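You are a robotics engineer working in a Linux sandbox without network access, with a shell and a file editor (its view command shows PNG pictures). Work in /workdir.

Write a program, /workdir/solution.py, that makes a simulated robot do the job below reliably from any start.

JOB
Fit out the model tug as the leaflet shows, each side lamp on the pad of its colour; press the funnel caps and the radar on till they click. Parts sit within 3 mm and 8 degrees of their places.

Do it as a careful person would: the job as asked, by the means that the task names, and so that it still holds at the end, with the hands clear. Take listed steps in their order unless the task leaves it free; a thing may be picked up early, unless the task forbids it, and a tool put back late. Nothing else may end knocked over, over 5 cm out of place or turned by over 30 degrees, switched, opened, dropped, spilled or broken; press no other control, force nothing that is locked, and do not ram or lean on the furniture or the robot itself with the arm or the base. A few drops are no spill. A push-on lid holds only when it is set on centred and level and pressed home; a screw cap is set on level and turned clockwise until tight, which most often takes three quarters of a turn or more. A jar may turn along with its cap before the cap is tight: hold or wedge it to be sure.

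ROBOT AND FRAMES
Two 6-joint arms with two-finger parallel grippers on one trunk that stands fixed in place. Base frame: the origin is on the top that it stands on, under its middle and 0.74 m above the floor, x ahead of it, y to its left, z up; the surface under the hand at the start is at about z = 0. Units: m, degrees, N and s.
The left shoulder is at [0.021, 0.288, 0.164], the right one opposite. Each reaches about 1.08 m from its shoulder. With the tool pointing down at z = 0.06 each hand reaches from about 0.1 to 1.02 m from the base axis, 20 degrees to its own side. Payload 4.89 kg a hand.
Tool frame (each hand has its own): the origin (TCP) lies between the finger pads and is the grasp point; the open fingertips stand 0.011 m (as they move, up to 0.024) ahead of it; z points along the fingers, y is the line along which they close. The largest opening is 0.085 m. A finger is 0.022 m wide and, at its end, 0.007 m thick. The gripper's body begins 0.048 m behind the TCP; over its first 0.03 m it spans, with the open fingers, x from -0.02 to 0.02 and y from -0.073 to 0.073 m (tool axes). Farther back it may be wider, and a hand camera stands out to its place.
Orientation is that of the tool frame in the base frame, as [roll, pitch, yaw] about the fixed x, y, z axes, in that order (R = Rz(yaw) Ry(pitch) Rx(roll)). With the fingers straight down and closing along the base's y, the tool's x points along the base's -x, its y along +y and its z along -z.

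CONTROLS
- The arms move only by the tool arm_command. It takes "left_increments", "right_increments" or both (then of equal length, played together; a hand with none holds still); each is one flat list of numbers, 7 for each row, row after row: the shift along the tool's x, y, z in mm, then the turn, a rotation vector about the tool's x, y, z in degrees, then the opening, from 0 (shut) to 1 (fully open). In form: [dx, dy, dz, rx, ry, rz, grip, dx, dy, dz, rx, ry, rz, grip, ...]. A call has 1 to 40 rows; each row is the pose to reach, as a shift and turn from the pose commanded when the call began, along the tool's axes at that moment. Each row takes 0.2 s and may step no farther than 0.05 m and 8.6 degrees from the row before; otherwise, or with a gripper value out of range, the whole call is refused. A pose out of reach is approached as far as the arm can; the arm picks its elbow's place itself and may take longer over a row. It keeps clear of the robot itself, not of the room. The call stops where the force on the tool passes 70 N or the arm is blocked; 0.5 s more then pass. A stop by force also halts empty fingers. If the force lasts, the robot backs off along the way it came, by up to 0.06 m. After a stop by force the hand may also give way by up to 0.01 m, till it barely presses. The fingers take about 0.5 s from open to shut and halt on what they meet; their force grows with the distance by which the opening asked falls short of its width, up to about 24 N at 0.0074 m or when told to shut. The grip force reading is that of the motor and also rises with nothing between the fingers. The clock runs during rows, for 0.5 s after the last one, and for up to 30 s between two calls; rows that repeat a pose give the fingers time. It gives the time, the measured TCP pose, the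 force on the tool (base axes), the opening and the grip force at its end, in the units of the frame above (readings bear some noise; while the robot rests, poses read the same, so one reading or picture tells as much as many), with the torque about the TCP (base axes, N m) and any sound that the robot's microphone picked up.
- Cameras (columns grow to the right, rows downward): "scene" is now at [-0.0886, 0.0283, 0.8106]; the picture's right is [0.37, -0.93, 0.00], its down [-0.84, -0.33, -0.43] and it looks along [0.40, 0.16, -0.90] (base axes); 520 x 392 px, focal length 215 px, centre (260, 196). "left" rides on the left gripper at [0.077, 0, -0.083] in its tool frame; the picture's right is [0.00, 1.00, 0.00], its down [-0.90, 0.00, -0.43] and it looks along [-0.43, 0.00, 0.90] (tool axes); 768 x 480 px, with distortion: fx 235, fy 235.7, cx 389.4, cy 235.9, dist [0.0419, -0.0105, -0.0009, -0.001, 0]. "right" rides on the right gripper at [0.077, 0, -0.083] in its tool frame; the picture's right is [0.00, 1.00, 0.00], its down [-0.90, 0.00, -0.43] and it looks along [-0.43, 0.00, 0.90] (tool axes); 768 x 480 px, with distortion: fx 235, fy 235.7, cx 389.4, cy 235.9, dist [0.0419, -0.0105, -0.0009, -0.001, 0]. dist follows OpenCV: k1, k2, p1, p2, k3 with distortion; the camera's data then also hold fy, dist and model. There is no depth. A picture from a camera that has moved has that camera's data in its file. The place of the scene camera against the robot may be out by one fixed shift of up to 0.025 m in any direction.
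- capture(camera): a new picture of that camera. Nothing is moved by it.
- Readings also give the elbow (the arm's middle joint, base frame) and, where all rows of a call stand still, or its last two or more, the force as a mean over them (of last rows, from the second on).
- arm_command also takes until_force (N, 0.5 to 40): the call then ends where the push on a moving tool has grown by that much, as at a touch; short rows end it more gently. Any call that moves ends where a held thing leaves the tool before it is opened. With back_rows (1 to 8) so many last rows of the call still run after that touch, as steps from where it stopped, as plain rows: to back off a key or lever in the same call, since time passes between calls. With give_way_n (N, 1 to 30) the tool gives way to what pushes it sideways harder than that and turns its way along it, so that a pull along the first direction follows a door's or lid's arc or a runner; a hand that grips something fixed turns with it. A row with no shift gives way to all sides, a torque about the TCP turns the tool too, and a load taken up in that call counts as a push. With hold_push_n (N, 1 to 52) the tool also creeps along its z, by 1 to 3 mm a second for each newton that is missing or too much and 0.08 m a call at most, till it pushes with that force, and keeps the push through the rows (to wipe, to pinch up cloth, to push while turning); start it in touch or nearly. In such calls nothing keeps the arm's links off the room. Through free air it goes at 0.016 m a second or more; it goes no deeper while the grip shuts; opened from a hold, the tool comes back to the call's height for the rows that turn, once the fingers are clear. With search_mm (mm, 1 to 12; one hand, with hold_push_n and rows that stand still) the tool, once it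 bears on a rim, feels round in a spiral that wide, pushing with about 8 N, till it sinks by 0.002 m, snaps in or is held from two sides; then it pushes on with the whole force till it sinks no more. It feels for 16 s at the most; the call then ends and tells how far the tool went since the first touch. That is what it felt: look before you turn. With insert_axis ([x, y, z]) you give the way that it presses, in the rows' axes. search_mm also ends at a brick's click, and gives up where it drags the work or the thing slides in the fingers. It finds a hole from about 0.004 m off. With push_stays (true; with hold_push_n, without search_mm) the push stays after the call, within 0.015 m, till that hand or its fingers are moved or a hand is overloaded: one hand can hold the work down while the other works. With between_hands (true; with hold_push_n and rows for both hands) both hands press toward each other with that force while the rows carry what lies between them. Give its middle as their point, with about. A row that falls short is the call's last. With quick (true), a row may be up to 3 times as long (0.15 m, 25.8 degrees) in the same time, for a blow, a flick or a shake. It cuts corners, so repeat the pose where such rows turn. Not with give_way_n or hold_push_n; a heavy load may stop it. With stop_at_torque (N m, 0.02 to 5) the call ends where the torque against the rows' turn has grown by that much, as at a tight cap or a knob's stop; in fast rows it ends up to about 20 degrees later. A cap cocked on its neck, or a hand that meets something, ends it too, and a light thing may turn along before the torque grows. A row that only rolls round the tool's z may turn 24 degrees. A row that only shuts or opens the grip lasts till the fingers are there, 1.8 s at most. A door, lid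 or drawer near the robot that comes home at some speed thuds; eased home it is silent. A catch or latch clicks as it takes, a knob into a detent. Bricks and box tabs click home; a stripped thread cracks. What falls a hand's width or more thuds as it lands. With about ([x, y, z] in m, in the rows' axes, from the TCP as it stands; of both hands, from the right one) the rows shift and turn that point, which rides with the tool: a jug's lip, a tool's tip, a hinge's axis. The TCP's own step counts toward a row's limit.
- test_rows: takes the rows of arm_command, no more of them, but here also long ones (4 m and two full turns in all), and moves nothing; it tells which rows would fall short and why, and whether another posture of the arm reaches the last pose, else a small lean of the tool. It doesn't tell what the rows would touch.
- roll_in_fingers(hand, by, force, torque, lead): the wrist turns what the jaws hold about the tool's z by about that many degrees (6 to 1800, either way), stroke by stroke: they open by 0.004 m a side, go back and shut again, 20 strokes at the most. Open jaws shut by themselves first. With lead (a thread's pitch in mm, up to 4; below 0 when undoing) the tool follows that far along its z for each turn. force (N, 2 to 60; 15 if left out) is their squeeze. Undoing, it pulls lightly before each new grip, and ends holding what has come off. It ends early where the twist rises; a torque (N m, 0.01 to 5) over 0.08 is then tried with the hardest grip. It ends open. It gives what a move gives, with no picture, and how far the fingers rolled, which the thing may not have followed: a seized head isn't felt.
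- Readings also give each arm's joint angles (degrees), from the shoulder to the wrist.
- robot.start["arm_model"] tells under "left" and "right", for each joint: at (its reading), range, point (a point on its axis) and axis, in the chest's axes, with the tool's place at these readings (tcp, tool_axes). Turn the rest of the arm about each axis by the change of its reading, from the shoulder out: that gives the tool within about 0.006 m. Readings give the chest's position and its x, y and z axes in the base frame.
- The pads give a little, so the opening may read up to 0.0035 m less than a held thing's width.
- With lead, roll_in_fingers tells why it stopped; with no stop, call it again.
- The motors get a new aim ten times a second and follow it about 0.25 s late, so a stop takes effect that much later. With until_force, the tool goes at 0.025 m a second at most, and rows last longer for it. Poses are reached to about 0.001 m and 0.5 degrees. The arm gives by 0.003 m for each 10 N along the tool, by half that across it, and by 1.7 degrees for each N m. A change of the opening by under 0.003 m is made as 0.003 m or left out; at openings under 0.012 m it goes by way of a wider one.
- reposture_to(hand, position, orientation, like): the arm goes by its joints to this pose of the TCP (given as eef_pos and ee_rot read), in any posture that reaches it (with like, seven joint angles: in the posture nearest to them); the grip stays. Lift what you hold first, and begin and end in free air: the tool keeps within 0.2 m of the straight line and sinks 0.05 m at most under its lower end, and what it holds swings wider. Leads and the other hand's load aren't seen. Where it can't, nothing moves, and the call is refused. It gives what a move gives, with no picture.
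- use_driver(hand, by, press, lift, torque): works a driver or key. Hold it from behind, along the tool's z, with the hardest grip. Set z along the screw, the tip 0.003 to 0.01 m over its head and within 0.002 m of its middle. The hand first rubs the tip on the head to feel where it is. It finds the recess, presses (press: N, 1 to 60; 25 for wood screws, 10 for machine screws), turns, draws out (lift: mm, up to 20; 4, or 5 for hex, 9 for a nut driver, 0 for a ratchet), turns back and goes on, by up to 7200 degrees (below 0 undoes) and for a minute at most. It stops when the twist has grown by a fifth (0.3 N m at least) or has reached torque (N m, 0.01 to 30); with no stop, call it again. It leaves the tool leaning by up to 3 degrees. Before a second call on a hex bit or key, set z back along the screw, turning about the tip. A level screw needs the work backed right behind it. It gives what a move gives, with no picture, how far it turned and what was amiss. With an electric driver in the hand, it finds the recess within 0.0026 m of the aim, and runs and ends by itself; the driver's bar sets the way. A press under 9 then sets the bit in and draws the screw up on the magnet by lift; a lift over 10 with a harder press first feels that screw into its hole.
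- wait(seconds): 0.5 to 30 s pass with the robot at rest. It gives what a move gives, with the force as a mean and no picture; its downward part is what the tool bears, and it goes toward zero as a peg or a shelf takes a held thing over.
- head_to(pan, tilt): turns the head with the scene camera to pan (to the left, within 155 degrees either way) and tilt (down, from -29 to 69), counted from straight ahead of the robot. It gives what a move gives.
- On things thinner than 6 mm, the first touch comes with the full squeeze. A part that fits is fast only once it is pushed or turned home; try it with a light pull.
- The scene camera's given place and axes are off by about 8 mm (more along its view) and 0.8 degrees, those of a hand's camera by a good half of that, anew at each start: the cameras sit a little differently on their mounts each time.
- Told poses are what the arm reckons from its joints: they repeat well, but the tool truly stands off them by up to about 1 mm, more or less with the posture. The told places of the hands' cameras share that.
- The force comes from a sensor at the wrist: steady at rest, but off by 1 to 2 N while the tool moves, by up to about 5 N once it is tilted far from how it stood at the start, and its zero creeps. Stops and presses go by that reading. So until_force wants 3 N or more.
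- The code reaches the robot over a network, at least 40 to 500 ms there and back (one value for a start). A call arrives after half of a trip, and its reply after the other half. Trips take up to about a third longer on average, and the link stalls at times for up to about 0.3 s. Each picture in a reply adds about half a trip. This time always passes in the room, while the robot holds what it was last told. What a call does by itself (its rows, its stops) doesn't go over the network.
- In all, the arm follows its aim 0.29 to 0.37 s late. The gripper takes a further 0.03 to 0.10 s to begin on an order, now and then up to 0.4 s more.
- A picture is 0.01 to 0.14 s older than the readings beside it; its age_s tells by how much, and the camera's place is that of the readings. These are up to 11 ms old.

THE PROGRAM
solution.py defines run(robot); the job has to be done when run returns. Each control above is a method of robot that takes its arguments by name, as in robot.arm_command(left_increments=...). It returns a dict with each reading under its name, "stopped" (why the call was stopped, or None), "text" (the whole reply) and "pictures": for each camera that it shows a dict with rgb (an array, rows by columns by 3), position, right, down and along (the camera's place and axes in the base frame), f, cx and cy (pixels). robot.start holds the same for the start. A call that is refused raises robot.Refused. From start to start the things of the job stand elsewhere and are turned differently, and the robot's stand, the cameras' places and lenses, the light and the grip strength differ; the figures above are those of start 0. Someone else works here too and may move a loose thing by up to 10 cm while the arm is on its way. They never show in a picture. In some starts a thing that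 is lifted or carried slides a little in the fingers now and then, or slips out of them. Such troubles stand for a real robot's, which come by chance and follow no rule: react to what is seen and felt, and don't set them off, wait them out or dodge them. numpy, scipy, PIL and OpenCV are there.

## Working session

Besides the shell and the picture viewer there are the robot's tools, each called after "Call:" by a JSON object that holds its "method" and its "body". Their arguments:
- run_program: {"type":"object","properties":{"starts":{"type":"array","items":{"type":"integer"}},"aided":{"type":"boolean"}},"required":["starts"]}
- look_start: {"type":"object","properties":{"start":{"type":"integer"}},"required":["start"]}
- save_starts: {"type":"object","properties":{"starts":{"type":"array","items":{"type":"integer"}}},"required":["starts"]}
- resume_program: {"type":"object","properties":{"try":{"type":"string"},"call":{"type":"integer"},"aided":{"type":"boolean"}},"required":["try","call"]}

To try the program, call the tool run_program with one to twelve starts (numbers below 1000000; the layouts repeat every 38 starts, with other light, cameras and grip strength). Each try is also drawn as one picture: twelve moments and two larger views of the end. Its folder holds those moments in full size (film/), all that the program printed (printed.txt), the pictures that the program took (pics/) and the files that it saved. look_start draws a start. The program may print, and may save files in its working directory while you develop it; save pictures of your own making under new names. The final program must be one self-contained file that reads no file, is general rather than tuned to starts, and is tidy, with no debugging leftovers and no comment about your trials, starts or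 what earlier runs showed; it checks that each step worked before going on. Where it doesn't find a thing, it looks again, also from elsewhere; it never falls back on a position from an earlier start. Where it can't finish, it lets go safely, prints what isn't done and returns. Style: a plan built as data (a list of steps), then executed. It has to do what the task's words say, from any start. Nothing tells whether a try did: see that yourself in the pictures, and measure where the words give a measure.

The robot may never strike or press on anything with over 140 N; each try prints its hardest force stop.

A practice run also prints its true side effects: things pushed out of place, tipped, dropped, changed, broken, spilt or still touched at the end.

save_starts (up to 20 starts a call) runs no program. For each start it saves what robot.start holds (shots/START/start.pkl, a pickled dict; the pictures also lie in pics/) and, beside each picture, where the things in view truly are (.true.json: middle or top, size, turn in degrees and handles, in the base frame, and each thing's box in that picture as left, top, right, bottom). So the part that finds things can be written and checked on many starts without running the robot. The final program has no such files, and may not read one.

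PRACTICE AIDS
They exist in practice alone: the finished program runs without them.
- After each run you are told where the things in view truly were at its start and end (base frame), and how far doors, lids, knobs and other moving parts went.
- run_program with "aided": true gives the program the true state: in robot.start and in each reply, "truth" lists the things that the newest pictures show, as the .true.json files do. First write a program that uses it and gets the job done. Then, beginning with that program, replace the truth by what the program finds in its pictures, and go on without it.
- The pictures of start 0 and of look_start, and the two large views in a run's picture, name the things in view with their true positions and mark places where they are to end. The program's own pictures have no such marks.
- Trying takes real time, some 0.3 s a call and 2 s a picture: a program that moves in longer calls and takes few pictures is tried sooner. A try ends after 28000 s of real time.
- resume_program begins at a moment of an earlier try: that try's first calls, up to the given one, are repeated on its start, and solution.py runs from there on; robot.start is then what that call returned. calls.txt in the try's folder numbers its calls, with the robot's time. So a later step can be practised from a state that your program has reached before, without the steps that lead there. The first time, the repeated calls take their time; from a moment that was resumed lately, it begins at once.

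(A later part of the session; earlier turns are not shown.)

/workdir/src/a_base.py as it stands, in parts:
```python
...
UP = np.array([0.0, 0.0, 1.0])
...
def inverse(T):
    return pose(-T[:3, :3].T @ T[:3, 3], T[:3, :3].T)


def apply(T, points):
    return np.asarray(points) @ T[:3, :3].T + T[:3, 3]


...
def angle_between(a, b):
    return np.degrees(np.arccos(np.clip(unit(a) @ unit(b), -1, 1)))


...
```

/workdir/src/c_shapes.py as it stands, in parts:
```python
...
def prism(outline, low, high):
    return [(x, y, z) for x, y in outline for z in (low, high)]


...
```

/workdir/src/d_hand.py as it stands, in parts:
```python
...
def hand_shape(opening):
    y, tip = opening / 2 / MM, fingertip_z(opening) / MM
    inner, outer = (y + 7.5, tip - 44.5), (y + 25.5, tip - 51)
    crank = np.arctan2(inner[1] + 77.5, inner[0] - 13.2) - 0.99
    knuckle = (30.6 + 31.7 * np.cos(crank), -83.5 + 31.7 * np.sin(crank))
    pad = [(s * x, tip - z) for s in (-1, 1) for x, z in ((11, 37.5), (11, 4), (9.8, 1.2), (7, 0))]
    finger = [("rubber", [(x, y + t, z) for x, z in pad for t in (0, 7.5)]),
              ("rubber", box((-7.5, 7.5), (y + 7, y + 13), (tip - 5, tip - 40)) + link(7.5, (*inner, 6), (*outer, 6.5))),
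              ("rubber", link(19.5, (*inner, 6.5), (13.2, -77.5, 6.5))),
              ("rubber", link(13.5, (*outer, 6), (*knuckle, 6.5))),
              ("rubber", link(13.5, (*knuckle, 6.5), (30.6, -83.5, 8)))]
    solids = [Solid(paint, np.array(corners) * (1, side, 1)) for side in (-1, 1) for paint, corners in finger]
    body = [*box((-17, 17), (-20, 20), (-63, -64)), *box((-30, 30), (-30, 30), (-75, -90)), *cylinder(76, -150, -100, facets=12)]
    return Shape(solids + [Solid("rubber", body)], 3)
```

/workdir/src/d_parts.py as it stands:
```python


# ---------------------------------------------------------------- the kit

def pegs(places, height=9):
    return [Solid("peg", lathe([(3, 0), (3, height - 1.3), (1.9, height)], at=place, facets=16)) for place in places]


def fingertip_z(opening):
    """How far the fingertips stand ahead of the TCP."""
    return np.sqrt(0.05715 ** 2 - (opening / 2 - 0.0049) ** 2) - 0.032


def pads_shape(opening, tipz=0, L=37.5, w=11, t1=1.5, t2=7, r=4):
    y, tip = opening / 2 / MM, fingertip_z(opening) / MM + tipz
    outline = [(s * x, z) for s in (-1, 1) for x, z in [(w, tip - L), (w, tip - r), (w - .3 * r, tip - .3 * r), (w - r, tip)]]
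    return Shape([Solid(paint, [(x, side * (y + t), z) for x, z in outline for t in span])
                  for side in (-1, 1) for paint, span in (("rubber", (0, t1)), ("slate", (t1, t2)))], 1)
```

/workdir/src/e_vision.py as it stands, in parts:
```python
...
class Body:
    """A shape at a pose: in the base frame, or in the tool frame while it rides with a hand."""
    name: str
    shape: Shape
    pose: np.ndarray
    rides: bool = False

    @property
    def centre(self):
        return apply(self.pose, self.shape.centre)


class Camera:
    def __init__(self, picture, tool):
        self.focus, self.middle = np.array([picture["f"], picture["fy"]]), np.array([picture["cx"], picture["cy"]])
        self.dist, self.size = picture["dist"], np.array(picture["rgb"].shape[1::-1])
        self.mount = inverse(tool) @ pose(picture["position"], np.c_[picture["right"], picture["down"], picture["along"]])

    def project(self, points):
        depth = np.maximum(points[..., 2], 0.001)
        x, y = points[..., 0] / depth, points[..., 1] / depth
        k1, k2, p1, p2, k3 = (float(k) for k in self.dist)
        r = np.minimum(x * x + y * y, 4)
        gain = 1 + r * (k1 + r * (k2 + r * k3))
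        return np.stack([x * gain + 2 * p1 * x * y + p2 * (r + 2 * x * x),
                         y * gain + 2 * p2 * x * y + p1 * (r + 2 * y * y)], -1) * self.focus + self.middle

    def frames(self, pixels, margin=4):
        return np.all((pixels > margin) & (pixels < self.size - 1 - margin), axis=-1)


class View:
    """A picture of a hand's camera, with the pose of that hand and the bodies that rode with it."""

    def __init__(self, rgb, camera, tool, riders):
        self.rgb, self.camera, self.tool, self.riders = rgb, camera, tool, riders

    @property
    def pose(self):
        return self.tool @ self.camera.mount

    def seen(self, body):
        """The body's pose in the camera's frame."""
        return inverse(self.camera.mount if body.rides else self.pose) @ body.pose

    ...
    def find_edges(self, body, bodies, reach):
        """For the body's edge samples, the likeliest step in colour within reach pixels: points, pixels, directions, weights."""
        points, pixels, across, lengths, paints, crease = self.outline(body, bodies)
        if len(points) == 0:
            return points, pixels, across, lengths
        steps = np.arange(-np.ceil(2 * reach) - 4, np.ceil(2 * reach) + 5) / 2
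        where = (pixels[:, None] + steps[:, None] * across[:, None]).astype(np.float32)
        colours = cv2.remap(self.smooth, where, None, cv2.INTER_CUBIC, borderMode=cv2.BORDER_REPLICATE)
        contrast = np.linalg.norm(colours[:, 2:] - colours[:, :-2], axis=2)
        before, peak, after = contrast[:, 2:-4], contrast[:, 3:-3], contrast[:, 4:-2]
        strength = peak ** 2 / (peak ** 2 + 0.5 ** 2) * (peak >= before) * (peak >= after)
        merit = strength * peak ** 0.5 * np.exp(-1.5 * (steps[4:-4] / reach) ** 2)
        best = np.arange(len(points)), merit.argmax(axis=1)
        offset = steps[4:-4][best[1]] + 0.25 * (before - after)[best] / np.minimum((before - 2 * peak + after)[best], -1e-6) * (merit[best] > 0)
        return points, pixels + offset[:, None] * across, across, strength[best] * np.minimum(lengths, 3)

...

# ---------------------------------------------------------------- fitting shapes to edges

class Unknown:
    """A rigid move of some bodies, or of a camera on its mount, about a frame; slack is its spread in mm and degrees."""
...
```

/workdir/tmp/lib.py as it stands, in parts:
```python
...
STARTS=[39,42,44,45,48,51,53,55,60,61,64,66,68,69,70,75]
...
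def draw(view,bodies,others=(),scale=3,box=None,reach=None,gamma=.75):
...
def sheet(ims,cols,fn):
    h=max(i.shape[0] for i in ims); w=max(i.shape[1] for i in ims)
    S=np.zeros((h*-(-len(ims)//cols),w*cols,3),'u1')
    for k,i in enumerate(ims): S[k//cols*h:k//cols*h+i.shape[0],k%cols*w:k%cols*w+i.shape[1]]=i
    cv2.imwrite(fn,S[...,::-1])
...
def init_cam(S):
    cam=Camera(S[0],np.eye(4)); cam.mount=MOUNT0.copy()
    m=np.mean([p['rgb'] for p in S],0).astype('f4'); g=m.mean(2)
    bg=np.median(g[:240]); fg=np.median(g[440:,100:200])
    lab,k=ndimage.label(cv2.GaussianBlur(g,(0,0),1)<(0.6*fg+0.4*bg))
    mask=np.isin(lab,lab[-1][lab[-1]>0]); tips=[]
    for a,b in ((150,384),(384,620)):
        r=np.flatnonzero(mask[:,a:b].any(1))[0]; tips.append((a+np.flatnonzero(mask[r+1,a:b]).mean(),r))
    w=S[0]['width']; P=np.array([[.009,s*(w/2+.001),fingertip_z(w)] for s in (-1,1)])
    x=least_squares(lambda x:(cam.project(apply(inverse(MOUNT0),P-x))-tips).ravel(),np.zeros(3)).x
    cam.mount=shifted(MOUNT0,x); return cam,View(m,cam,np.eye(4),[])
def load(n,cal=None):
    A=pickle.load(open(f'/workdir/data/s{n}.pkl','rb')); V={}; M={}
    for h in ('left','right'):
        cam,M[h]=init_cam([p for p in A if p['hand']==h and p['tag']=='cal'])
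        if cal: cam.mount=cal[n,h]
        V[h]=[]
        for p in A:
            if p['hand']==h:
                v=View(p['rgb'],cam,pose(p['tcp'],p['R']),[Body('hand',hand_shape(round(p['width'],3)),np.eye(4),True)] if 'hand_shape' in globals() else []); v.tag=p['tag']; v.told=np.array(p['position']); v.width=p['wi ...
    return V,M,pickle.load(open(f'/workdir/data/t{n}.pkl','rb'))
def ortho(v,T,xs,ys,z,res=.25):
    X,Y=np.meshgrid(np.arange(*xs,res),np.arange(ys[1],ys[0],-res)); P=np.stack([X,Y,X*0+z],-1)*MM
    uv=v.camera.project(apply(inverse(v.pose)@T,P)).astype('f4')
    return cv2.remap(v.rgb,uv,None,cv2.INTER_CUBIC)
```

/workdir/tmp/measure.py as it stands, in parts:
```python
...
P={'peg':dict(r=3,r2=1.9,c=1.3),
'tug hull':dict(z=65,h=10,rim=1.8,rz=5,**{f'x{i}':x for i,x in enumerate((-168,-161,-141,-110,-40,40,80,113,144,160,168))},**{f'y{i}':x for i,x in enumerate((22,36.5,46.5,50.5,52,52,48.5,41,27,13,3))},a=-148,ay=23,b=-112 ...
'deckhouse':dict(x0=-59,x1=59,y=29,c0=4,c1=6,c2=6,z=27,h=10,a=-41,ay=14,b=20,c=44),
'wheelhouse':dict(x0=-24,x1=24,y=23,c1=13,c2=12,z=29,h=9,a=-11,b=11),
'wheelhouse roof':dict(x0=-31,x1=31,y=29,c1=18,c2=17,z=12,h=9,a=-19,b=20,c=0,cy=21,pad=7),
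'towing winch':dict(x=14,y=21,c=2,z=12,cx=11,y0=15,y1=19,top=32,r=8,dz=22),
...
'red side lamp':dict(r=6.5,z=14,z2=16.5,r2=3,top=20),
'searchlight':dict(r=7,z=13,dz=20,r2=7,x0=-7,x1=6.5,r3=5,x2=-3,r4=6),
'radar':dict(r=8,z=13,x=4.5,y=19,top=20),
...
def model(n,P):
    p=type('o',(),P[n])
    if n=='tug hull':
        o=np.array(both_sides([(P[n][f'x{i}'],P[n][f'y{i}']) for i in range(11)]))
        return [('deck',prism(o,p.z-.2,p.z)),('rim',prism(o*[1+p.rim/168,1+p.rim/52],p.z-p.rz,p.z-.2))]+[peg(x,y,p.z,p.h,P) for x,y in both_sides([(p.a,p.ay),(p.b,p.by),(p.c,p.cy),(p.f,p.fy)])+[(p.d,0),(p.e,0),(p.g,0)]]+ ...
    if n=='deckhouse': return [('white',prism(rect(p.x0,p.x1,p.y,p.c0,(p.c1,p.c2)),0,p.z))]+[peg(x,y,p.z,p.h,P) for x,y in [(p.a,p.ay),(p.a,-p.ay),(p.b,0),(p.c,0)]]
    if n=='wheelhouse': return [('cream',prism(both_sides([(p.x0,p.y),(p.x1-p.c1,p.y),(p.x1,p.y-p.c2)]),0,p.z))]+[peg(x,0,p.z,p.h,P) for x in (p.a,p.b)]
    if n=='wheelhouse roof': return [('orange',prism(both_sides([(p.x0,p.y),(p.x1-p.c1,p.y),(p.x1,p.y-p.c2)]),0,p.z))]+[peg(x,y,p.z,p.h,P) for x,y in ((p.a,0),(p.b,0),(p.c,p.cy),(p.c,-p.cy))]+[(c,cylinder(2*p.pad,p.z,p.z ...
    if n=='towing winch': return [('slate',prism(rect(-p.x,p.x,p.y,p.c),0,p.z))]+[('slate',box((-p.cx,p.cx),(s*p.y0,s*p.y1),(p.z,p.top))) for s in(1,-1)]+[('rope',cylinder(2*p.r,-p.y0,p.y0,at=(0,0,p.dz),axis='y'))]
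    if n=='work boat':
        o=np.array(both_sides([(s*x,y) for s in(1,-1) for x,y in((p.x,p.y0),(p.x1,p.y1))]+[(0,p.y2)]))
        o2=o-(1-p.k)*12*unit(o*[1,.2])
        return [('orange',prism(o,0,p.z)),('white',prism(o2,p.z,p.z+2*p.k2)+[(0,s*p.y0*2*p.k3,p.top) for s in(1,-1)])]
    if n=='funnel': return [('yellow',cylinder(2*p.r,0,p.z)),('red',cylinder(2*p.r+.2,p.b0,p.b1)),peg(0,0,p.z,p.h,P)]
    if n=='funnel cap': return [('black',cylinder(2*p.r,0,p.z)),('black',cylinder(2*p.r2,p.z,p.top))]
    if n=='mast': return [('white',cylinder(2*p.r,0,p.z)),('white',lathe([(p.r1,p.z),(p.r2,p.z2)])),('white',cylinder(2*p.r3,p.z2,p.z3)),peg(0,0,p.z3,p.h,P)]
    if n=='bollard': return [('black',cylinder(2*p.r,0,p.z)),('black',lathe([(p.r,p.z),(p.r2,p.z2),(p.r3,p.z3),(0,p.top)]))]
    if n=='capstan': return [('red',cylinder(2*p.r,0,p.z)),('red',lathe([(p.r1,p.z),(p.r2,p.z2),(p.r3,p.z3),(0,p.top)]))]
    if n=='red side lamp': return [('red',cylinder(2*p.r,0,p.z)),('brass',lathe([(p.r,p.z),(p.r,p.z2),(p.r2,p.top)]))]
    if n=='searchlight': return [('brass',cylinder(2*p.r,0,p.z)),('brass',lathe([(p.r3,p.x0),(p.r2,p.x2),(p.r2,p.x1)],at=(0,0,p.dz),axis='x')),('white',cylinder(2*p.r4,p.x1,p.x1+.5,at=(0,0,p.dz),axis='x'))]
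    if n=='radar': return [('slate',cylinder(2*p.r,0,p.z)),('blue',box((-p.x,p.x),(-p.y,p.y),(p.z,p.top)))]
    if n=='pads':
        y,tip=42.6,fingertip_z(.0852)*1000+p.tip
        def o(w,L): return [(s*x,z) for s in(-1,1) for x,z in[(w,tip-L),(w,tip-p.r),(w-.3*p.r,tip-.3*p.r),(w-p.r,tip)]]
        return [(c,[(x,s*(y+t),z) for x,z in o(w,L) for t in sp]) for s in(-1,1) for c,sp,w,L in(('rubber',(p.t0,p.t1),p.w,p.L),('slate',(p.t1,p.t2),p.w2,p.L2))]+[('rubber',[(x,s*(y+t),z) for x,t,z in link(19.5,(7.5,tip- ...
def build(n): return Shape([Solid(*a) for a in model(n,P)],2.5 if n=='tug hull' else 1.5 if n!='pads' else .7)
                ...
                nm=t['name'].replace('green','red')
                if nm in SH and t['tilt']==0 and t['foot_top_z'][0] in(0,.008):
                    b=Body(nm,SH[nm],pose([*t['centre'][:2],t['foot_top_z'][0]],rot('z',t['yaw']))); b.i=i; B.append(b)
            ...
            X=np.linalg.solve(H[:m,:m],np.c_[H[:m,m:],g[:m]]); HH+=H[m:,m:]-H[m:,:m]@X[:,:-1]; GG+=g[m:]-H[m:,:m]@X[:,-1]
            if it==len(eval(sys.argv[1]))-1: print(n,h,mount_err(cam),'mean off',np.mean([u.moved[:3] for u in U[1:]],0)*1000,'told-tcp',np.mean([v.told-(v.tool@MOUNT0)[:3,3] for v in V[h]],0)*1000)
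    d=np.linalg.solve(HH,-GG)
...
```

View /workdir/tmp/a.png

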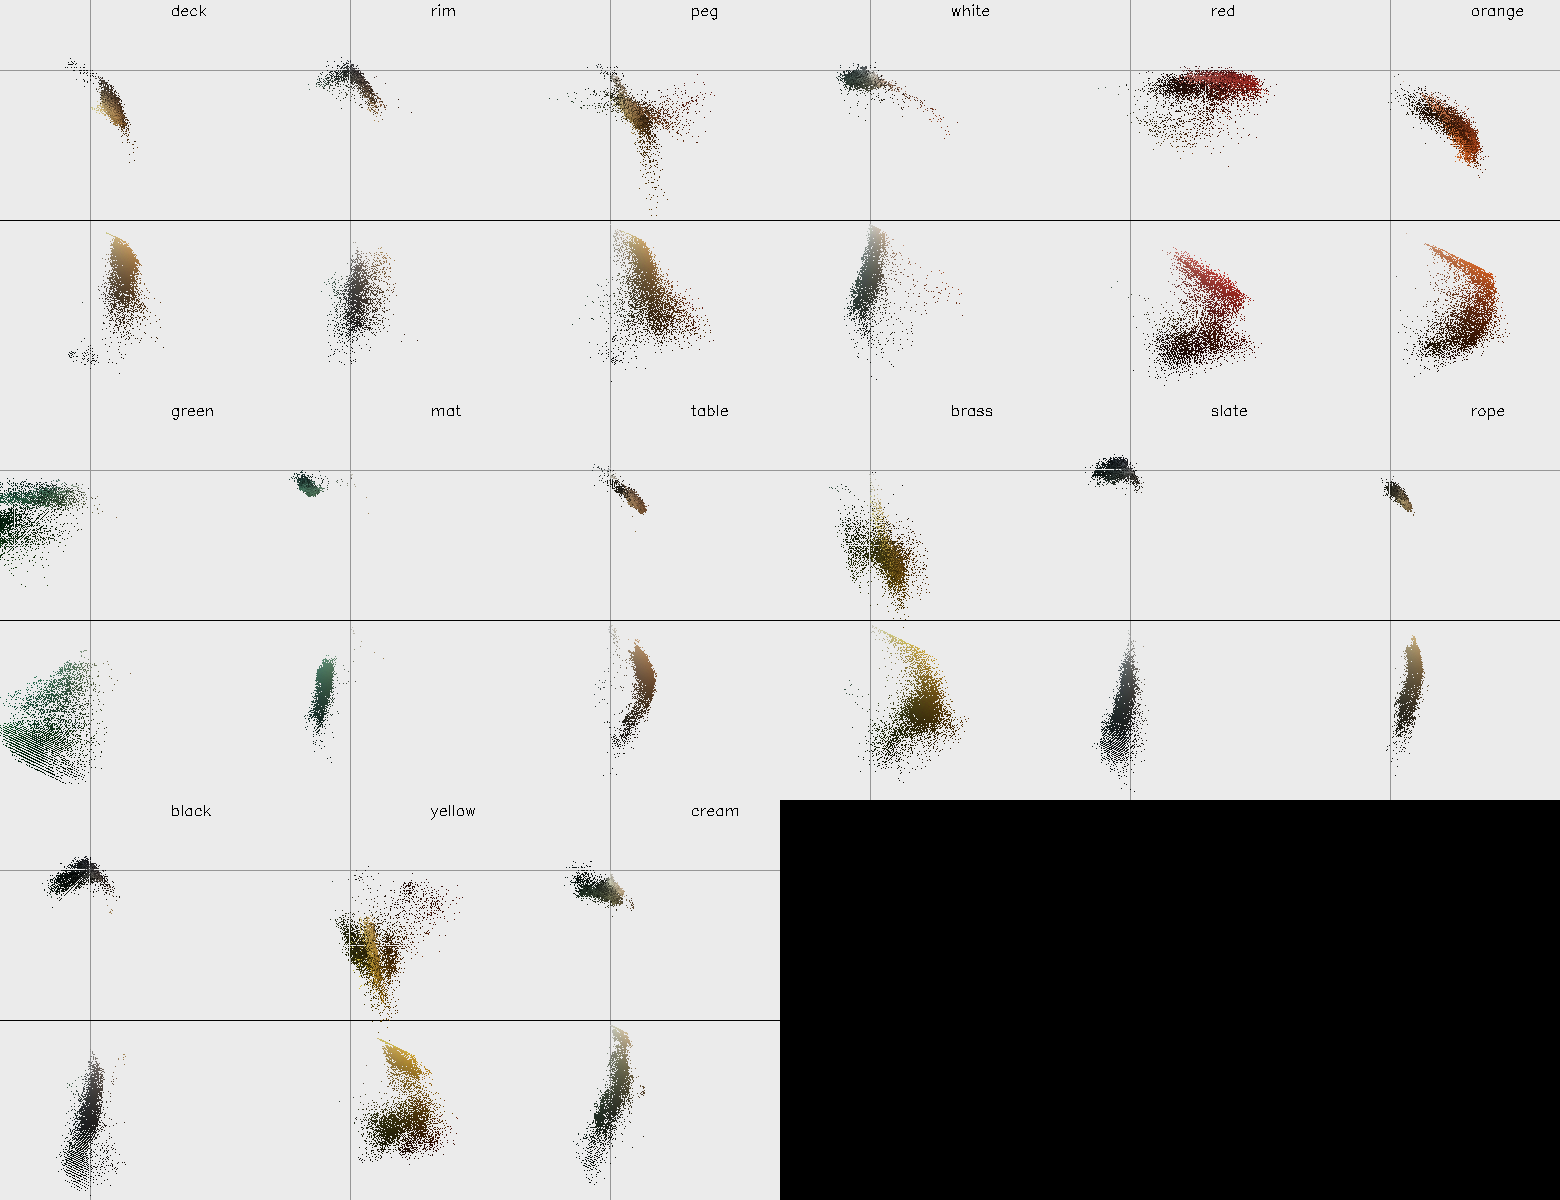

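```bash
cd /workdir; cat > tmp/em.py <<'E'
exec(open('tmp/lib.py').read())
out=pickle.load(open('tmp/pix.pkl','rb')); D={}
for n,h,vi,rec,im in out:
    for k,x in rec.items(): D.setdefault(k,[]).append(x[np.random.permutation(len(x))[:60]])
for n,L in pickle.load(open('tmp/best.pkl','rb')).items():
    if n=='radar':
        for d,f,im in L:
            x=im.reshape(-1,3).astype(float); m=(x[:,2]>x[:,1]*1.25+5)&(x[:,2]>x[:,0]*1.3)
            if d<.35: D.setdefault('blue',[]).append(x[m][np.random.permutation(m.sum())[:60]])
def feat(x): L=np.log(x+20.); return np.c_[L[:,0]-L[:,1],L[:,2]-L[:,1],L.mean(1)]
K=dict(mat=3,table=3,deck=3,peg=3,black=3,red=3,yellow=3,brass=3,white=3,cream=3,orange=3,green=2,blue=2,slate=2,rope=2)
for k,m in K.items():
    x=feat(np.vstack(D[k])); best=None
    for trial in range(6):
        mu=x[np.random.permutation(len(x))[:m]]; s=np.full(m,.1); sl=.25
        for it in range(40):
            d=x[:,None]-mu; p=np.exp(-.5*((d[...,:2]**2).sum(2)/s**2+d[...,2]**2/sl**2))/s**2/m; t=p.sum(1)+.15
            r=p/t[:,None]; mu=r.T@x/r.sum(0)[:,None]; s=np.sqrt((r*(d[...,:2]**2).sum(2)).sum(0)/r.sum(0)/2+.012**2)
        ll=np.log(t).mean()
        if best is None or ll>best[0]: best=(ll,mu,s)
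    ll,mu,s=best; o=np.argsort(mu[:,2]); g=mu[:,2]-(mu[:,0]+mu[:,1])/3; rgb=np.exp(np.c_[g+mu[:,0],g,g+mu[:,1]])-20
    print(f'    "{k}": [{", ".join(f"({a[0]:.0f}, {a[1]:.0f}, {a[2]:.0f}, {b*100:.0f})" for a,b in zip(rgb[o],s[o]))}],')
E
python tmp/em.py
```

```text
    "mat": [(53, 88, 75, 3), (80, 124, 99, 2), (82, 124, 99, 3)],
    "table": [(53, 44, 32, 6), (140, 102, 68, 3), (161, 127, 93, 3)],
    "deck": [(106, 85, 61, 5), (171, 130, 80, 4), (191, 156, 106, 4)],
    "peg": [(84, 57, 30, 13), (148, 115, 70, 4), (176, 148, 101, 4)],
    "black": [(10, 16, 13, 6), (37, 39, 40, 4), (69, 67, 65, 3)],
    "red": [(49, 19, 11, 16), (138, 40, 32, 8), (177, 77, 68, 9)],
    "yellow": [(53, 48, 14, 10), (86, 60, 14, 13), (208, 168, 71, 10)],
    "brass": [(60, 55, 16, 13), (105, 79, 19, 7), (116, 93, 32, 6)],
    "white": [(65, 76, 69, 5), (107, 109, 99, 5), (206, 199, 185, 3)],
    "cream": [(42, 53, 41, 6), (101, 101, 76, 4), (211, 202, 172, 4)],
    "orange": [(58, 30, 13, 9), (99, 41, 14, 7), (202, 98, 46, 12)],
    "green": [(9, 49, 20, 15), (51, 92, 67, 13)],
    "blue": [(37, 63, 108, 6), (60, 82, 123, 7)],
    "slate": [(31, 37, 38, 6), (82, 85, 84, 4)],
    "rope": [(88, 79, 59, 4), (166, 142, 100, 3)],
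```

```bash
cd /workdir; cat > src/c_paints.py <<'E'


# ---------------------------------------------------------------- colours

# How each paint looks from shade to full light: red, green, blue and the spread of its hue in per cent.
PAINTS = {
    "mat": [(24, 46, 42, 4), (50, 84, 72, 3.5), (80, 123, 99, 3.5), (105, 158, 127, 3.5)],
    "table": [(26, 22, 16, 5), (53, 44, 32, 6), (100, 76, 53, 4), (140, 102, 68, 3.5), (175, 138, 103, 3.5)],
    "deck": [(70, 60, 40, 6), (106, 85, 58, 5), (171, 130, 80, 4), (205, 168, 114, 4)],
    "peg": [(70, 50, 25, 12), (130, 98, 56, 6), (185, 155, 105, 5)],
    "rope": [(88, 79, 59, 5), (166, 142, 100, 4)],
    "black": [(10, 14, 12, 7), (37, 39, 40, 5), (75, 73, 72, 4)],
    "slate": [(31, 37, 39, 6), (60, 66, 70, 5), (110, 113, 116, 4)],
    "white": [(65, 76, 70, 5), (115, 117, 107, 5), (206, 199, 185, 4)],
    "cream": [(50, 60, 46, 6), (101, 101, 76, 5), (211, 202, 172, 4)],
    "red": [(49, 19, 11, 16), (138, 40, 32, 10), (185, 77, 68, 10)],
    "orange": [(58, 30, 13, 9), (105, 44, 15, 8), (202, 98, 46, 12)],
    "yellow": [(55, 48, 14, 11), (100, 74, 18, 13), (208, 168, 71, 11)],
    "brass": [(55, 50, 15, 13), (108, 83, 22, 10), (200, 165, 65, 13)],
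    "green": [(7, 34, 16, 12), (14, 70, 30, 16)],
    "blue": [(18, 32, 62, 10), (45, 70, 116, 9), (80, 105, 160, 8)],
}
PAINT_INDEX = {name: i for i, name in enumerate(PAINTS)}
LEVELS, DARKEST, BRIGHTEST = 64, np.log(20), np.log(275)


def colour_codes(rgb):
    level = ((np.log(np.clip(rgb, 0, 255) + 20) - DARKEST) / (BRIGHTEST - DARKEST) * (LEVELS - 1) + 0.5).astype(np.int32)
    return (level[..., 0] * LEVELS + level[..., 1]) * LEVELS + level[..., 2]


@lru_cache(maxsize=None)
def likeness_table():
    """For each paint and colour code, from 0 to 1: how much likelier that paint is than the surroundings."""
    r, g, b = np.meshgrid(*[np.linspace(DARKEST, BRIGHTEST, LEVELS, dtype=np.float32)] * 3, indexing="ij")
    density = np.zeros((len(PAINTS), LEVELS ** 3), np.float32)
    for row, swatches in zip(density, PAINTS.values()):
        for *rgb, spread in swatches:
            dr, dg, db = (channel.ravel() - np.log(value + 20) for channel, value in zip((r, g, b), rgb))
            hue = ((dr - dg) ** 2 + (db - dg) ** 2) / (spread / 100) ** 2
            row += (1 + hue / 12) ** -7 * np.exp(-((dr + dg + db) / 3) ** 2 / 0.15) / (spread / 100) ** 2 / len(swatches)
    ground = density[PAINT_INDEX["mat"]] + density[PAINT_INDEX["table"]]
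    return density / (density + 0.5 * ground + 0.02 * density.sum(axis=0) + 0.3)
E
python - <<'E'
s=open('/workdir/src/e_vision.py').read()
a=s.index('class Camera:'); b=s.index('    @property\n    def pose(self):')
s=s[:a]+'''class Camera:
    """A hand's camera; its pictures are straightened to those of a pinhole."""

    def __init__(self, picture, tool):
        self.middle, self.size = np.array([picture["cx"], picture["cy"]], np.float32), np.array(picture["rgb"].shape[1::-1])
        self.focus = np.float32(1.045 * picture["f"])
        told, wanted = (np.array([[fx, 0, picture["cx"]], [0, fy, picture["cy"]], [0, 0, 1]])
                        for fx, fy in ((picture["f"], picture["fy"]), (self.focus, self.focus)))
        self.maps = cv2.initUndistortRectifyMap(told, np.array(picture["dist"]), None, wanted, tuple(self.size), cv2.CV_32FC1)
        self.mount = inverse(tool) @ pose(picture["position"], np.c_[picture["right"], picture["down"], picture["along"]])

    def straighten(self, rgb):
        return cv2.remap(rgb, *self.maps, cv2.INTER_CUBIC, borderMode=cv2.BORDER_REPLICATE)

    def project(self, points):
        return points[..., :2] * (self.focus / np.maximum(points[..., 2:], 0.001)) + self.middle

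    def frames(self, pixels, margin=4):
        return np.all((pixels > margin) & (pixels < self.size - 1 - margin), axis=-1)


class View:
    """A picture of a hand's camera, with the pose of that hand and the bodies that rode with it."""

    def __init__(self, rgb, camera, tool, riders):
        self.rgb, self.camera, self.tool, self.riders = rgb, camera, tool, riders
        self.smooth = cv2.GaussianBlur(rgb.astype(np.float32), (0, 0), 0.6)
        self.codes = colour_codes(self.smooth)

'''+s[b:]
a=s.index('        colours = cv2.remap(self.smooth'); b=s.index('# ---------------------------------------------------------------- fitting')
s=s[:a]+'''        colours = np.maximum(cv2.remap(self.smooth, where, None, cv2.INTER_CUBIC, borderMode=cv2.BORDER_REPLICATE), 0)
        contrast = np.linalg.norm(colours[:, 2:] - colours[:, :-2], axis=2)
        before, peak, after = contrast[:, 2:-4], contrast[:, 3:-3], contrast[:, 4:-2]
        likeness = likeness_table()[paints[:, None], colour_codes(colours)]
        inside, outside = likeness[:, 1:-7], likeness[:, 7:-1]
        fitting = np.where(crease[:, None], 0.6 * np.minimum(inside, outside) + 0.1, (inside + 0.05) / (inside + 0.7 * outside + 0.25))
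        strength = fitting * peak ** 2 / (peak ** 2 + 20 + 0.3 * colours[:, 4:-4].mean(axis=2)) * (peak >= before) * (peak >= after)
        merit = strength * peak ** 0.3 * np.exp(-1.5 * (steps[4:-4] / reach) ** 2)
        best = np.arange(len(points)), merit.argmax(axis=1)
        summit = (before - after)[best] / np.minimum((before - 2 * peak + after)[best], -1e-6)
        offset = steps[4:-4][best[1]] + 0.25 * np.clip(summit, -1, 1)
        return points, pixels + offset[:, None] * across, across, strength[best] * np.minimum(lengths, 3)


'''+s[b:]
open('/workdir/src/e_vision.py','w').write(s)
s=open('/workdir/tmp/lib.py').read()
s=s.replace("m=np.mean([p['rgb'] for p in S],0).astype('f4')","m=cam.straighten(np.mean([p['rgb'] for p in S],0).astype('f4'))").replace("v=View(p['rgb'],","v=View(cam.straighten(p['rgb']),")
open('/workdir/tmp/lib.py','w').write(s)
s=open('/workdir/tmp/measure.py').read()
s=s.replace("('rim',prism(o*[1+p.rim/168,1+p.rim/52],p.z-p.rz,p.z-.2))","('slate',prism(o*[1+2/168,1+2/52],p.z-5,p.z-.2),True)").replace("('rim',prism(o*[.99","('slate',prism(o*[.99").replace("'rubber'","'black'").replace("prism(o,p.z-.2,p.z)","prism(o,p.z-.25,p.z)")
s=s.replace("if nm in SH and","if nm=='red side lamp': nm=t['name']\n                if nm in SH and").replace("if n=='red side lamp': return [('red',","if 'side lamp' in n: return [(n.split()[0],").replace("'searchlight':dict(","'green side lamp':dict(r=6.5,z=14,z2=16.5,r2=3,top=20),\n'searchlight':dict(")
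s=s.replace("k:float","k:float").replace("if it==len(eval(sys.argv[1]))-1: print","if it==len(eval(sys.argv[1]))-1 and n<45: print")
open('/workdir/tmp/measure.py','w').write(s)
E
sed -i 's/"rubber"/"black"/g' src/d_hand.py; echo > src/d_parts.py; rm tmp/P.json;  export OMP_NUM_THREADS=1; time python tmp/measure.py "[(3,2),(2.5,),(2,),(2,),(1.5,),(1.5,)]"
cat > tmp/t.py <<'E'
__name__='x'; exec(open('tmp/measure.py').read())
state=pickle.load(open('tmp/state.pkl','rb'))
SH={n:build(n) for n in P if n!='peg'}; C={}
for n in STARTS[:9]:
    V,M,TT=load(n)
    for h in V:
        cam=V[h][0].camera; cam.mount=state[n,h][0]; B=[]; k=1
        for t in TT:
            nm=t['name']
            if nm in SH and t['tilt']==0 and t['foot_top_z'][0] in(0,.008): B.append(Body(nm,SH[nm],state[n,h][k])); k+=1
        for v in V[h][1:]:
            for b in B:
                c=apply(v.seen(b),b.shape.centre); uv=cam.project(c); el=angle_between(v.pose[:3,3]-b.centre,UP)
                if c[2]>.04 and 60<uv[0]<700 and 40<uv[1]<250 and el>25 and np.linalg.norm(c)<.27: C.setdefault(b.name,[]).append((np.linalg.norm(c),draw(v,[b],B,scale=260,reach=1.5)))
        if n<43: 
            pad=Body('pads',SH['pads'],np.eye(4),True); c=cam.project(apply(inverse(cam.mount),[0,-.043,.011])); C.setdefault('pads',[]).append((0,draw(M[h],[pad],box=(c[0]-90,c[1]-20,c[0]+30,c[1]+100),scale=260,gamma=.6)))
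sheet([a[1] for k,L in C.items() for a in sorted(L,key=lambda a:a[0])[:2]],6,'tmp/a.png')
E
python tmp/t.py
```

```text
0 0.8011691099499275 {'tug hu': 0.65, 'wheelh': 0.54, 'towing': 0.52, 'work b': 0.57, 'green ': 0.32, 'deckho': 0.24, 'red si': 0.31, 'pads': 0.74, 'funnel': 0.38, 'bollar': 0.34, 'mast': 0.55, 'search': 0.39, 'capsta': 0.29}
1 0.614384648134315 {'tug hu': 0.6, 'wheelh': 0.43, 'towing': 0.47, 'work b': 0.46, 'green ': 0.29, 'deckho': 0.24, 'red si': 0.29, 'pads': 0.48, 'funnel': 0.27, 'bollar': 0.28, 'mast': 0.46, 'search': 0.3, 'capsta': 0.26}
2 0.4441752472195822 {'tug hu': 0.47, 'wheelh': 0.33, 'towing': 0.41, 'work b': 0.41, 'green ': 0.25, 'deckho': 0.23, 'red si': 0.25, 'pads': 0.49, 'funnel': 0.26, 'bollar': 0.24, 'mast': 0.39, 'search': 0.27, 'capsta': 0.24}
3 0.3929286658972908 {'tug hu': 0.41, 'wheelh': 0.29, 'towing': 0.39, 'work b': 0.4, 'green ': 0.23, 'deckho': 0.21, 'red si': 0.23, 'pads': 0.51, 'funnel': 0.26, 'bollar': 0.23, 'mast': 0.34, 'search': 0.26, 'capsta': 0.23}
4 0.23483004635081975 {'tug hu': 0.37, 'wheelh': 0.26, 'towing': 0.36, 'work b': 0.37, 'green ': 0.23, 'deckho': 0.19, 'red si': 0.22, 'pads': 0.54, 'funnel': 0.26, 'bollar': 0.22, 'mast': 0.27, 'search': 0.25, 'capsta': 0.22}
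39 left [ 0.13 -2.29 15.03 -0.24 -0.2   0.08] mean off [-0.11  0.18  0.14] told-tcp [ 0.31 -0.87 -0.08]
39 right [-3.58  3.17  1.4   0.15 -0.   -0.28] mean off [-0.02  0.06  0.2 ] told-tcp [-0.05 -0.31  0.01]
42 left [ 6.09 -1.17 -5.72  0.02  0.07  0.07] mean off [-0.04  0.02  0.16] told-tcp [ 1.08  1.13 -0.04]
42 right [  0.71  -1.79 -11.12  -0.53  -0.27   0.55] mean off [-0.07  0.15  0.1 ] told-tcp [ 0.63  0.47 -1.62]
44 left [-0.06 -1.15 -1.05 -0.14  0.47 -0.01] mean off [-0.18  0.05 -0.03] told-tcp [ 0.04 -1.09 -0.02]
44 right [-0.75  0.5  11.14 -0.11  0.24  0.34] mean off [-0.33  0.01  0.07] told-tcp [-0.01 -0.31  0.13]
5 0.1829218757338698 {'tug hu': 0.35, 'wheelh': 0.25, 'towing': 0.36, 'work b': 0.36, 'green ': 0.23, 'deckho': 0.18, 'red si': 0.22, 'pads': 0.57, 'funnel': 0.26, 'bollar': 0.21, 'mast': 0.26, 'search': 0.25, 'capsta': 0.22}
peg r=2.95 r2=1.82 c=1.66
tug hull z=65.89 h=8.99 rim=1.80 rz=5.00 x0=-167.76 x1=-160.36 x2=-141.13 x3=-109.70 x4=-40.15 x5=39.94 x6=80.58 x7=113.45 x8=143.45 x9=160.06 x10=167.30 y0=21.65 y1=35.51 y2=44.97 y3=48.95 y4=51.56 y5=51.44 y6=47.79 y7=40.72 y8=26.25 y9=12.73 y10=2.85 a=-148.18 ay=22.03 b=-112.23 by=16.04 c=-66.32 cy=9.98 d=-18.29 e=61.71 f=107.66 fy=26.99 g=138.81
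deckhouse x0=-58.76 x1=59.34 y=29.05 c0=6.09 c1=6.09 c2=6.13 z=27.46 h=9.49 a=-40.09 ay=14.38 b=20.01 c=42.42
wheelhouse x0=-24.34 x1=24.80 y=23.09 c1=11.14 c2=11.02 z=29.56 h=7.89 a=-12.26 b=11.73
wheelhouse roof x0=-30.91 x1=31.37 y=29.16 c1=18.12 c2=16.14 z=11.68 h=8.97 a=-19.77 b=20.21 c=-0.77 cy=20.96 pad=7.30
towing winch x=13.96 y=20.94 c=2.12 z=12.15 cx=9.51 y0=15.19 y1=18.59 top=31.00 r=7.45 dz=22.34
work boat x=12.14 y0=15.19 x1=8.39 y1=26.16 y2=32.62 z=15.45 k=0.86 k2=1.03 top=18.00 k3=0.50
funnel r=10.94 z=39.34 h=7.90 b0=25.49 b1=32.29
funnel cap r=11.37 z=11.50 r2=5.00 top=15.67
mast r=8.62 z=15.13 r1=5.81 r2=4.75 z2=51.88 r3=9.15 z3=54.82 h=7.61
bollard r=6.29 z=17.21 r2=8.05 z2=18.57 r3=5.10 z3=19.48 top=20.00
capstan r=8.75 z=18.66 r2=11.08 z2=22.67 r3=6.00 z3=24.30 top=25.00 r1=7.44
red side lamp r=6.37 z=15.88 z2=16.86 r2=3.03 top=19.72
green side lamp r=6.40 z=15.90 z2=16.74 r2=3.02 top=19.69
searchlight r=6.87 z=13.22 dz=19.30 r2=6.91 x0=-6.43 x1=6.41 r3=4.87 x2=-3.17 r4=6.07
radar r=8.00 z=13.00 x=4.50 y=19.00 top=20.00
pads tip=0.69 L=37.79 w=11.67 t0=0.49 t1=1.27 t2=6.73 r=5.16 L2=38.08 w2=10.88
real	1m39.053s
user	1m47.614s
sys	0m1.822s
<string>:16: RuntimeWarning: invalid value encountered in power
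<string>:16: RuntimeWarning: invalid value encountered in cast
```

View /workdir/tmp/a.png

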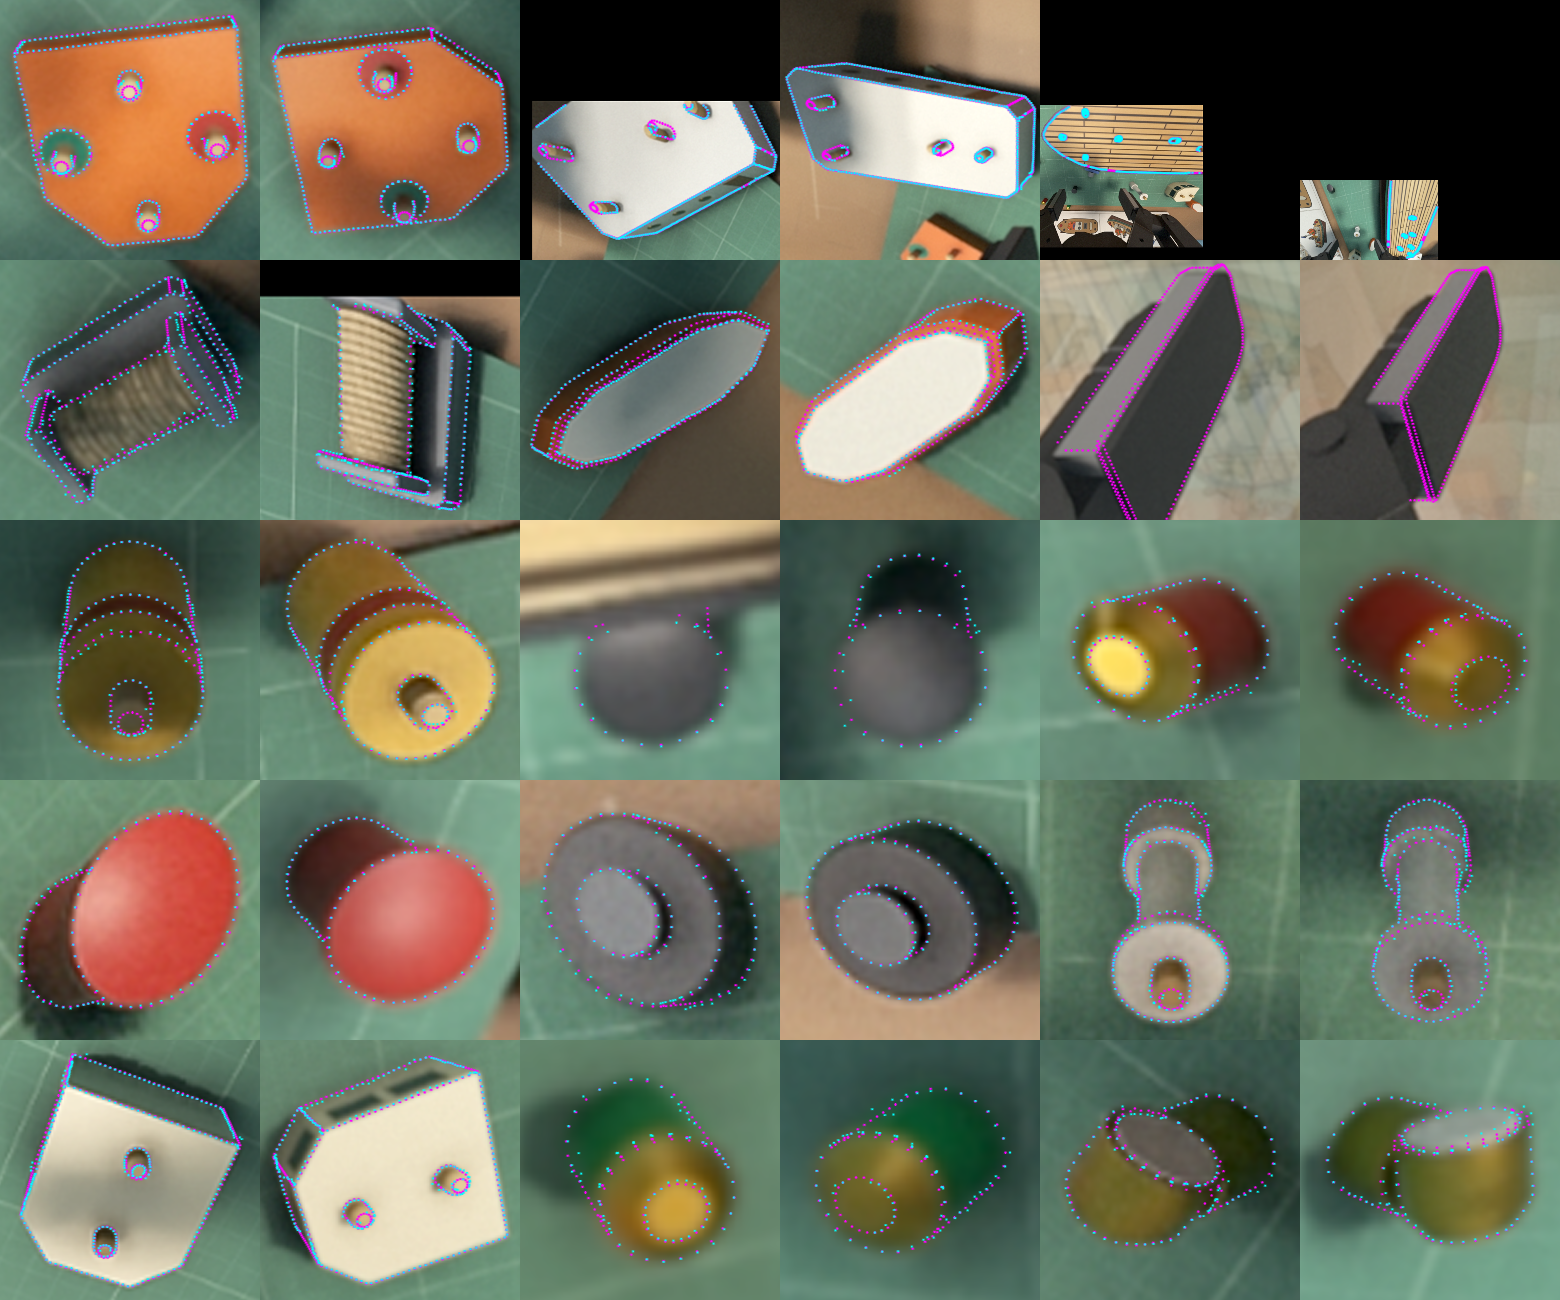

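```bash
cd /workdir; export OMP_NUM_THREADS=1; python tmp/measure.py "[(2.5,),(2,),(2,),(1.5,)]" | tail -17 | grep -v lamp
cat > tmp/t.py <<'E'
__name__='x'; exec(open('tmp/measure.py').read())
state=pickle.load(open('tmp/state.pkl','rb'))
SH={n:build(n) for n in P if n!='peg'}; C={}
for n in STARTS:
    V,M,TT=load(n)
    for h in V:
        cam=V[h][0].camera; cam.mount=state[n,h][0]; B=[]; k=1
        for t in TT:
            nm=t['name']
            if nm in SH and t['tilt']==0 and t['foot_top_z'][0] in(0,.008): B.append(Body(nm,SH[nm],state[n,h][k])); k+=1
        for v in V[h][1:]:
            for b in B:
                if b.name not in('tug hull','deckhouse'): continue
                c=apply(v.seen(b),b.shape.centre); uv=cam.project(c)
                if c[2]>.04 and 100<uv[0]<660 and 40<uv[1]<240 and np.linalg.norm(c)<.26:
                    bb=Body(b.name,b.shape,b.pose); fit([Unknown([bb],bb.pose,(1,1,1,.1,.1,.3))],[(v,bb)],[],(2,1.5))
                    xs,ys=((-175,175),(-56,56)) if b.name=='tug hull' else ((-64,64),(-34,34))
                    for dz in(0,P[b.name]['h']): C.setdefault((b.name,dz),[]).append(ortho(v,bb.pose,xs,ys,P[b.name]['z']+dz,res=.22 if b.name=='tug hull' else .161))
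ims={}
for (nm,dz),L in C.items():
    L=np.array(L,'f4'); im=np.percentile(L,60,axis=0).astype('u1').copy(); x0,y1,res=(-175,56,.22) if nm=='tug hull' else (-64,34,.161)
    for a in model(nm,P):
        if len(a)>2: continue
        c=np.array(a[1],float)
        pts=[c.mean(0)] if a[0]=='peg' else c if dz==0 else []
        for q in pts: cv2.circle(im,(int((q[0]-x0)/res*16),int((y1-q[1])/res*16)),24,(255,0,255),-1,cv2.LINE_AA,4)
    ims.setdefault(nm,[]).append(im); print(nm,len(L))
sheet(ims['tug hull']+[np.hstack(ims['deckhouse'])],1,'tmp/a.png')
E
python tmp/t.py
```

```text
peg r=2.96 r2=1.82 c=1.63
tug hull z=65.94 h=8.96 rim=1.80 rz=5.00 x0=-167.79 x1=-160.53 x2=-141.36 x3=-109.67 x4=-40.30 x5=39.88 x6=81.09 x7=113.81 x8=143.43 x9=160.15 x10=167.20 y0=21.55 y1=35.31 y2=45.06 y3=48.64 y4=51.56 y5=51.41 y6=47.67 y7=40.52 y8=26.21 y9=12.61 y10=2.89 a=-148.22 ay=21.99 b=-112.29 by=15.96 c=-66.36 cy=9.98 d=-18.34 e=61.66 f=107.63 fy=26.99 g=139.59
deckhouse x0=-59.01 x1=59.09 y=29.05 c0=6.11 c1=6.09 c2=6.14 z=27.48 h=9.21 a=-39.13 ay=14.70 b=19.81 c=42.10
wheelhouse x0=-24.35 x1=24.77 y=23.09 c1=11.00 c2=11.05 z=29.58 h=7.84 a=-12.28 b=11.71
wheelhouse roof x0=-31.00 x1=31.28 y=29.16 c1=18.12 c2=16.13 z=11.70 h=8.95 a=-19.86 b=20.13 c=-0.86 cy=20.96 pad=7.30
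towing winch x=13.96 y=20.95 c=2.14 z=12.19 cx=9.48 y0=15.23 y1=18.60 top=31.01 r=7.42 dz=22.44
work boat x=12.15 y0=15.43 x1=8.33 y1=26.25 y2=32.61 z=15.46 k=0.86 k2=1.11 top=18.00 k3=0.50
funnel r=10.94 z=39.36 h=7.89 b0=25.51 b1=32.32
funnel cap r=11.36 z=11.53 r2=5.00 top=15.71
mast r=8.63 z=15.33 r1=5.84 r2=4.70 z2=51.95 r3=9.14 z3=54.88 h=7.60
bollard r=6.29 z=17.37 r2=8.06 z2=18.59 r3=5.10 z3=19.48 top=20.00
capstan r=8.76 z=19.59 r2=11.08 z2=22.69 r3=6.00 z3=24.30 top=25.00 r1=7.23
searchlight r=6.87 z=13.36 dz=19.33 r2=6.92 x0=-6.42 x1=6.42 r3=4.88 x2=-3.22 r4=6.07
radar r=8.00 z=13.00 x=4.50 y=19.00 top=20.00
pads tip=1.11 L=38.23 w=12.00 t0=0.66 t1=1.03 t2=6.77 r=5.68 L2=38.70 w2=10.82
tug hull 32
tug hull 32
deckhouse 22
deckhouse 22
```

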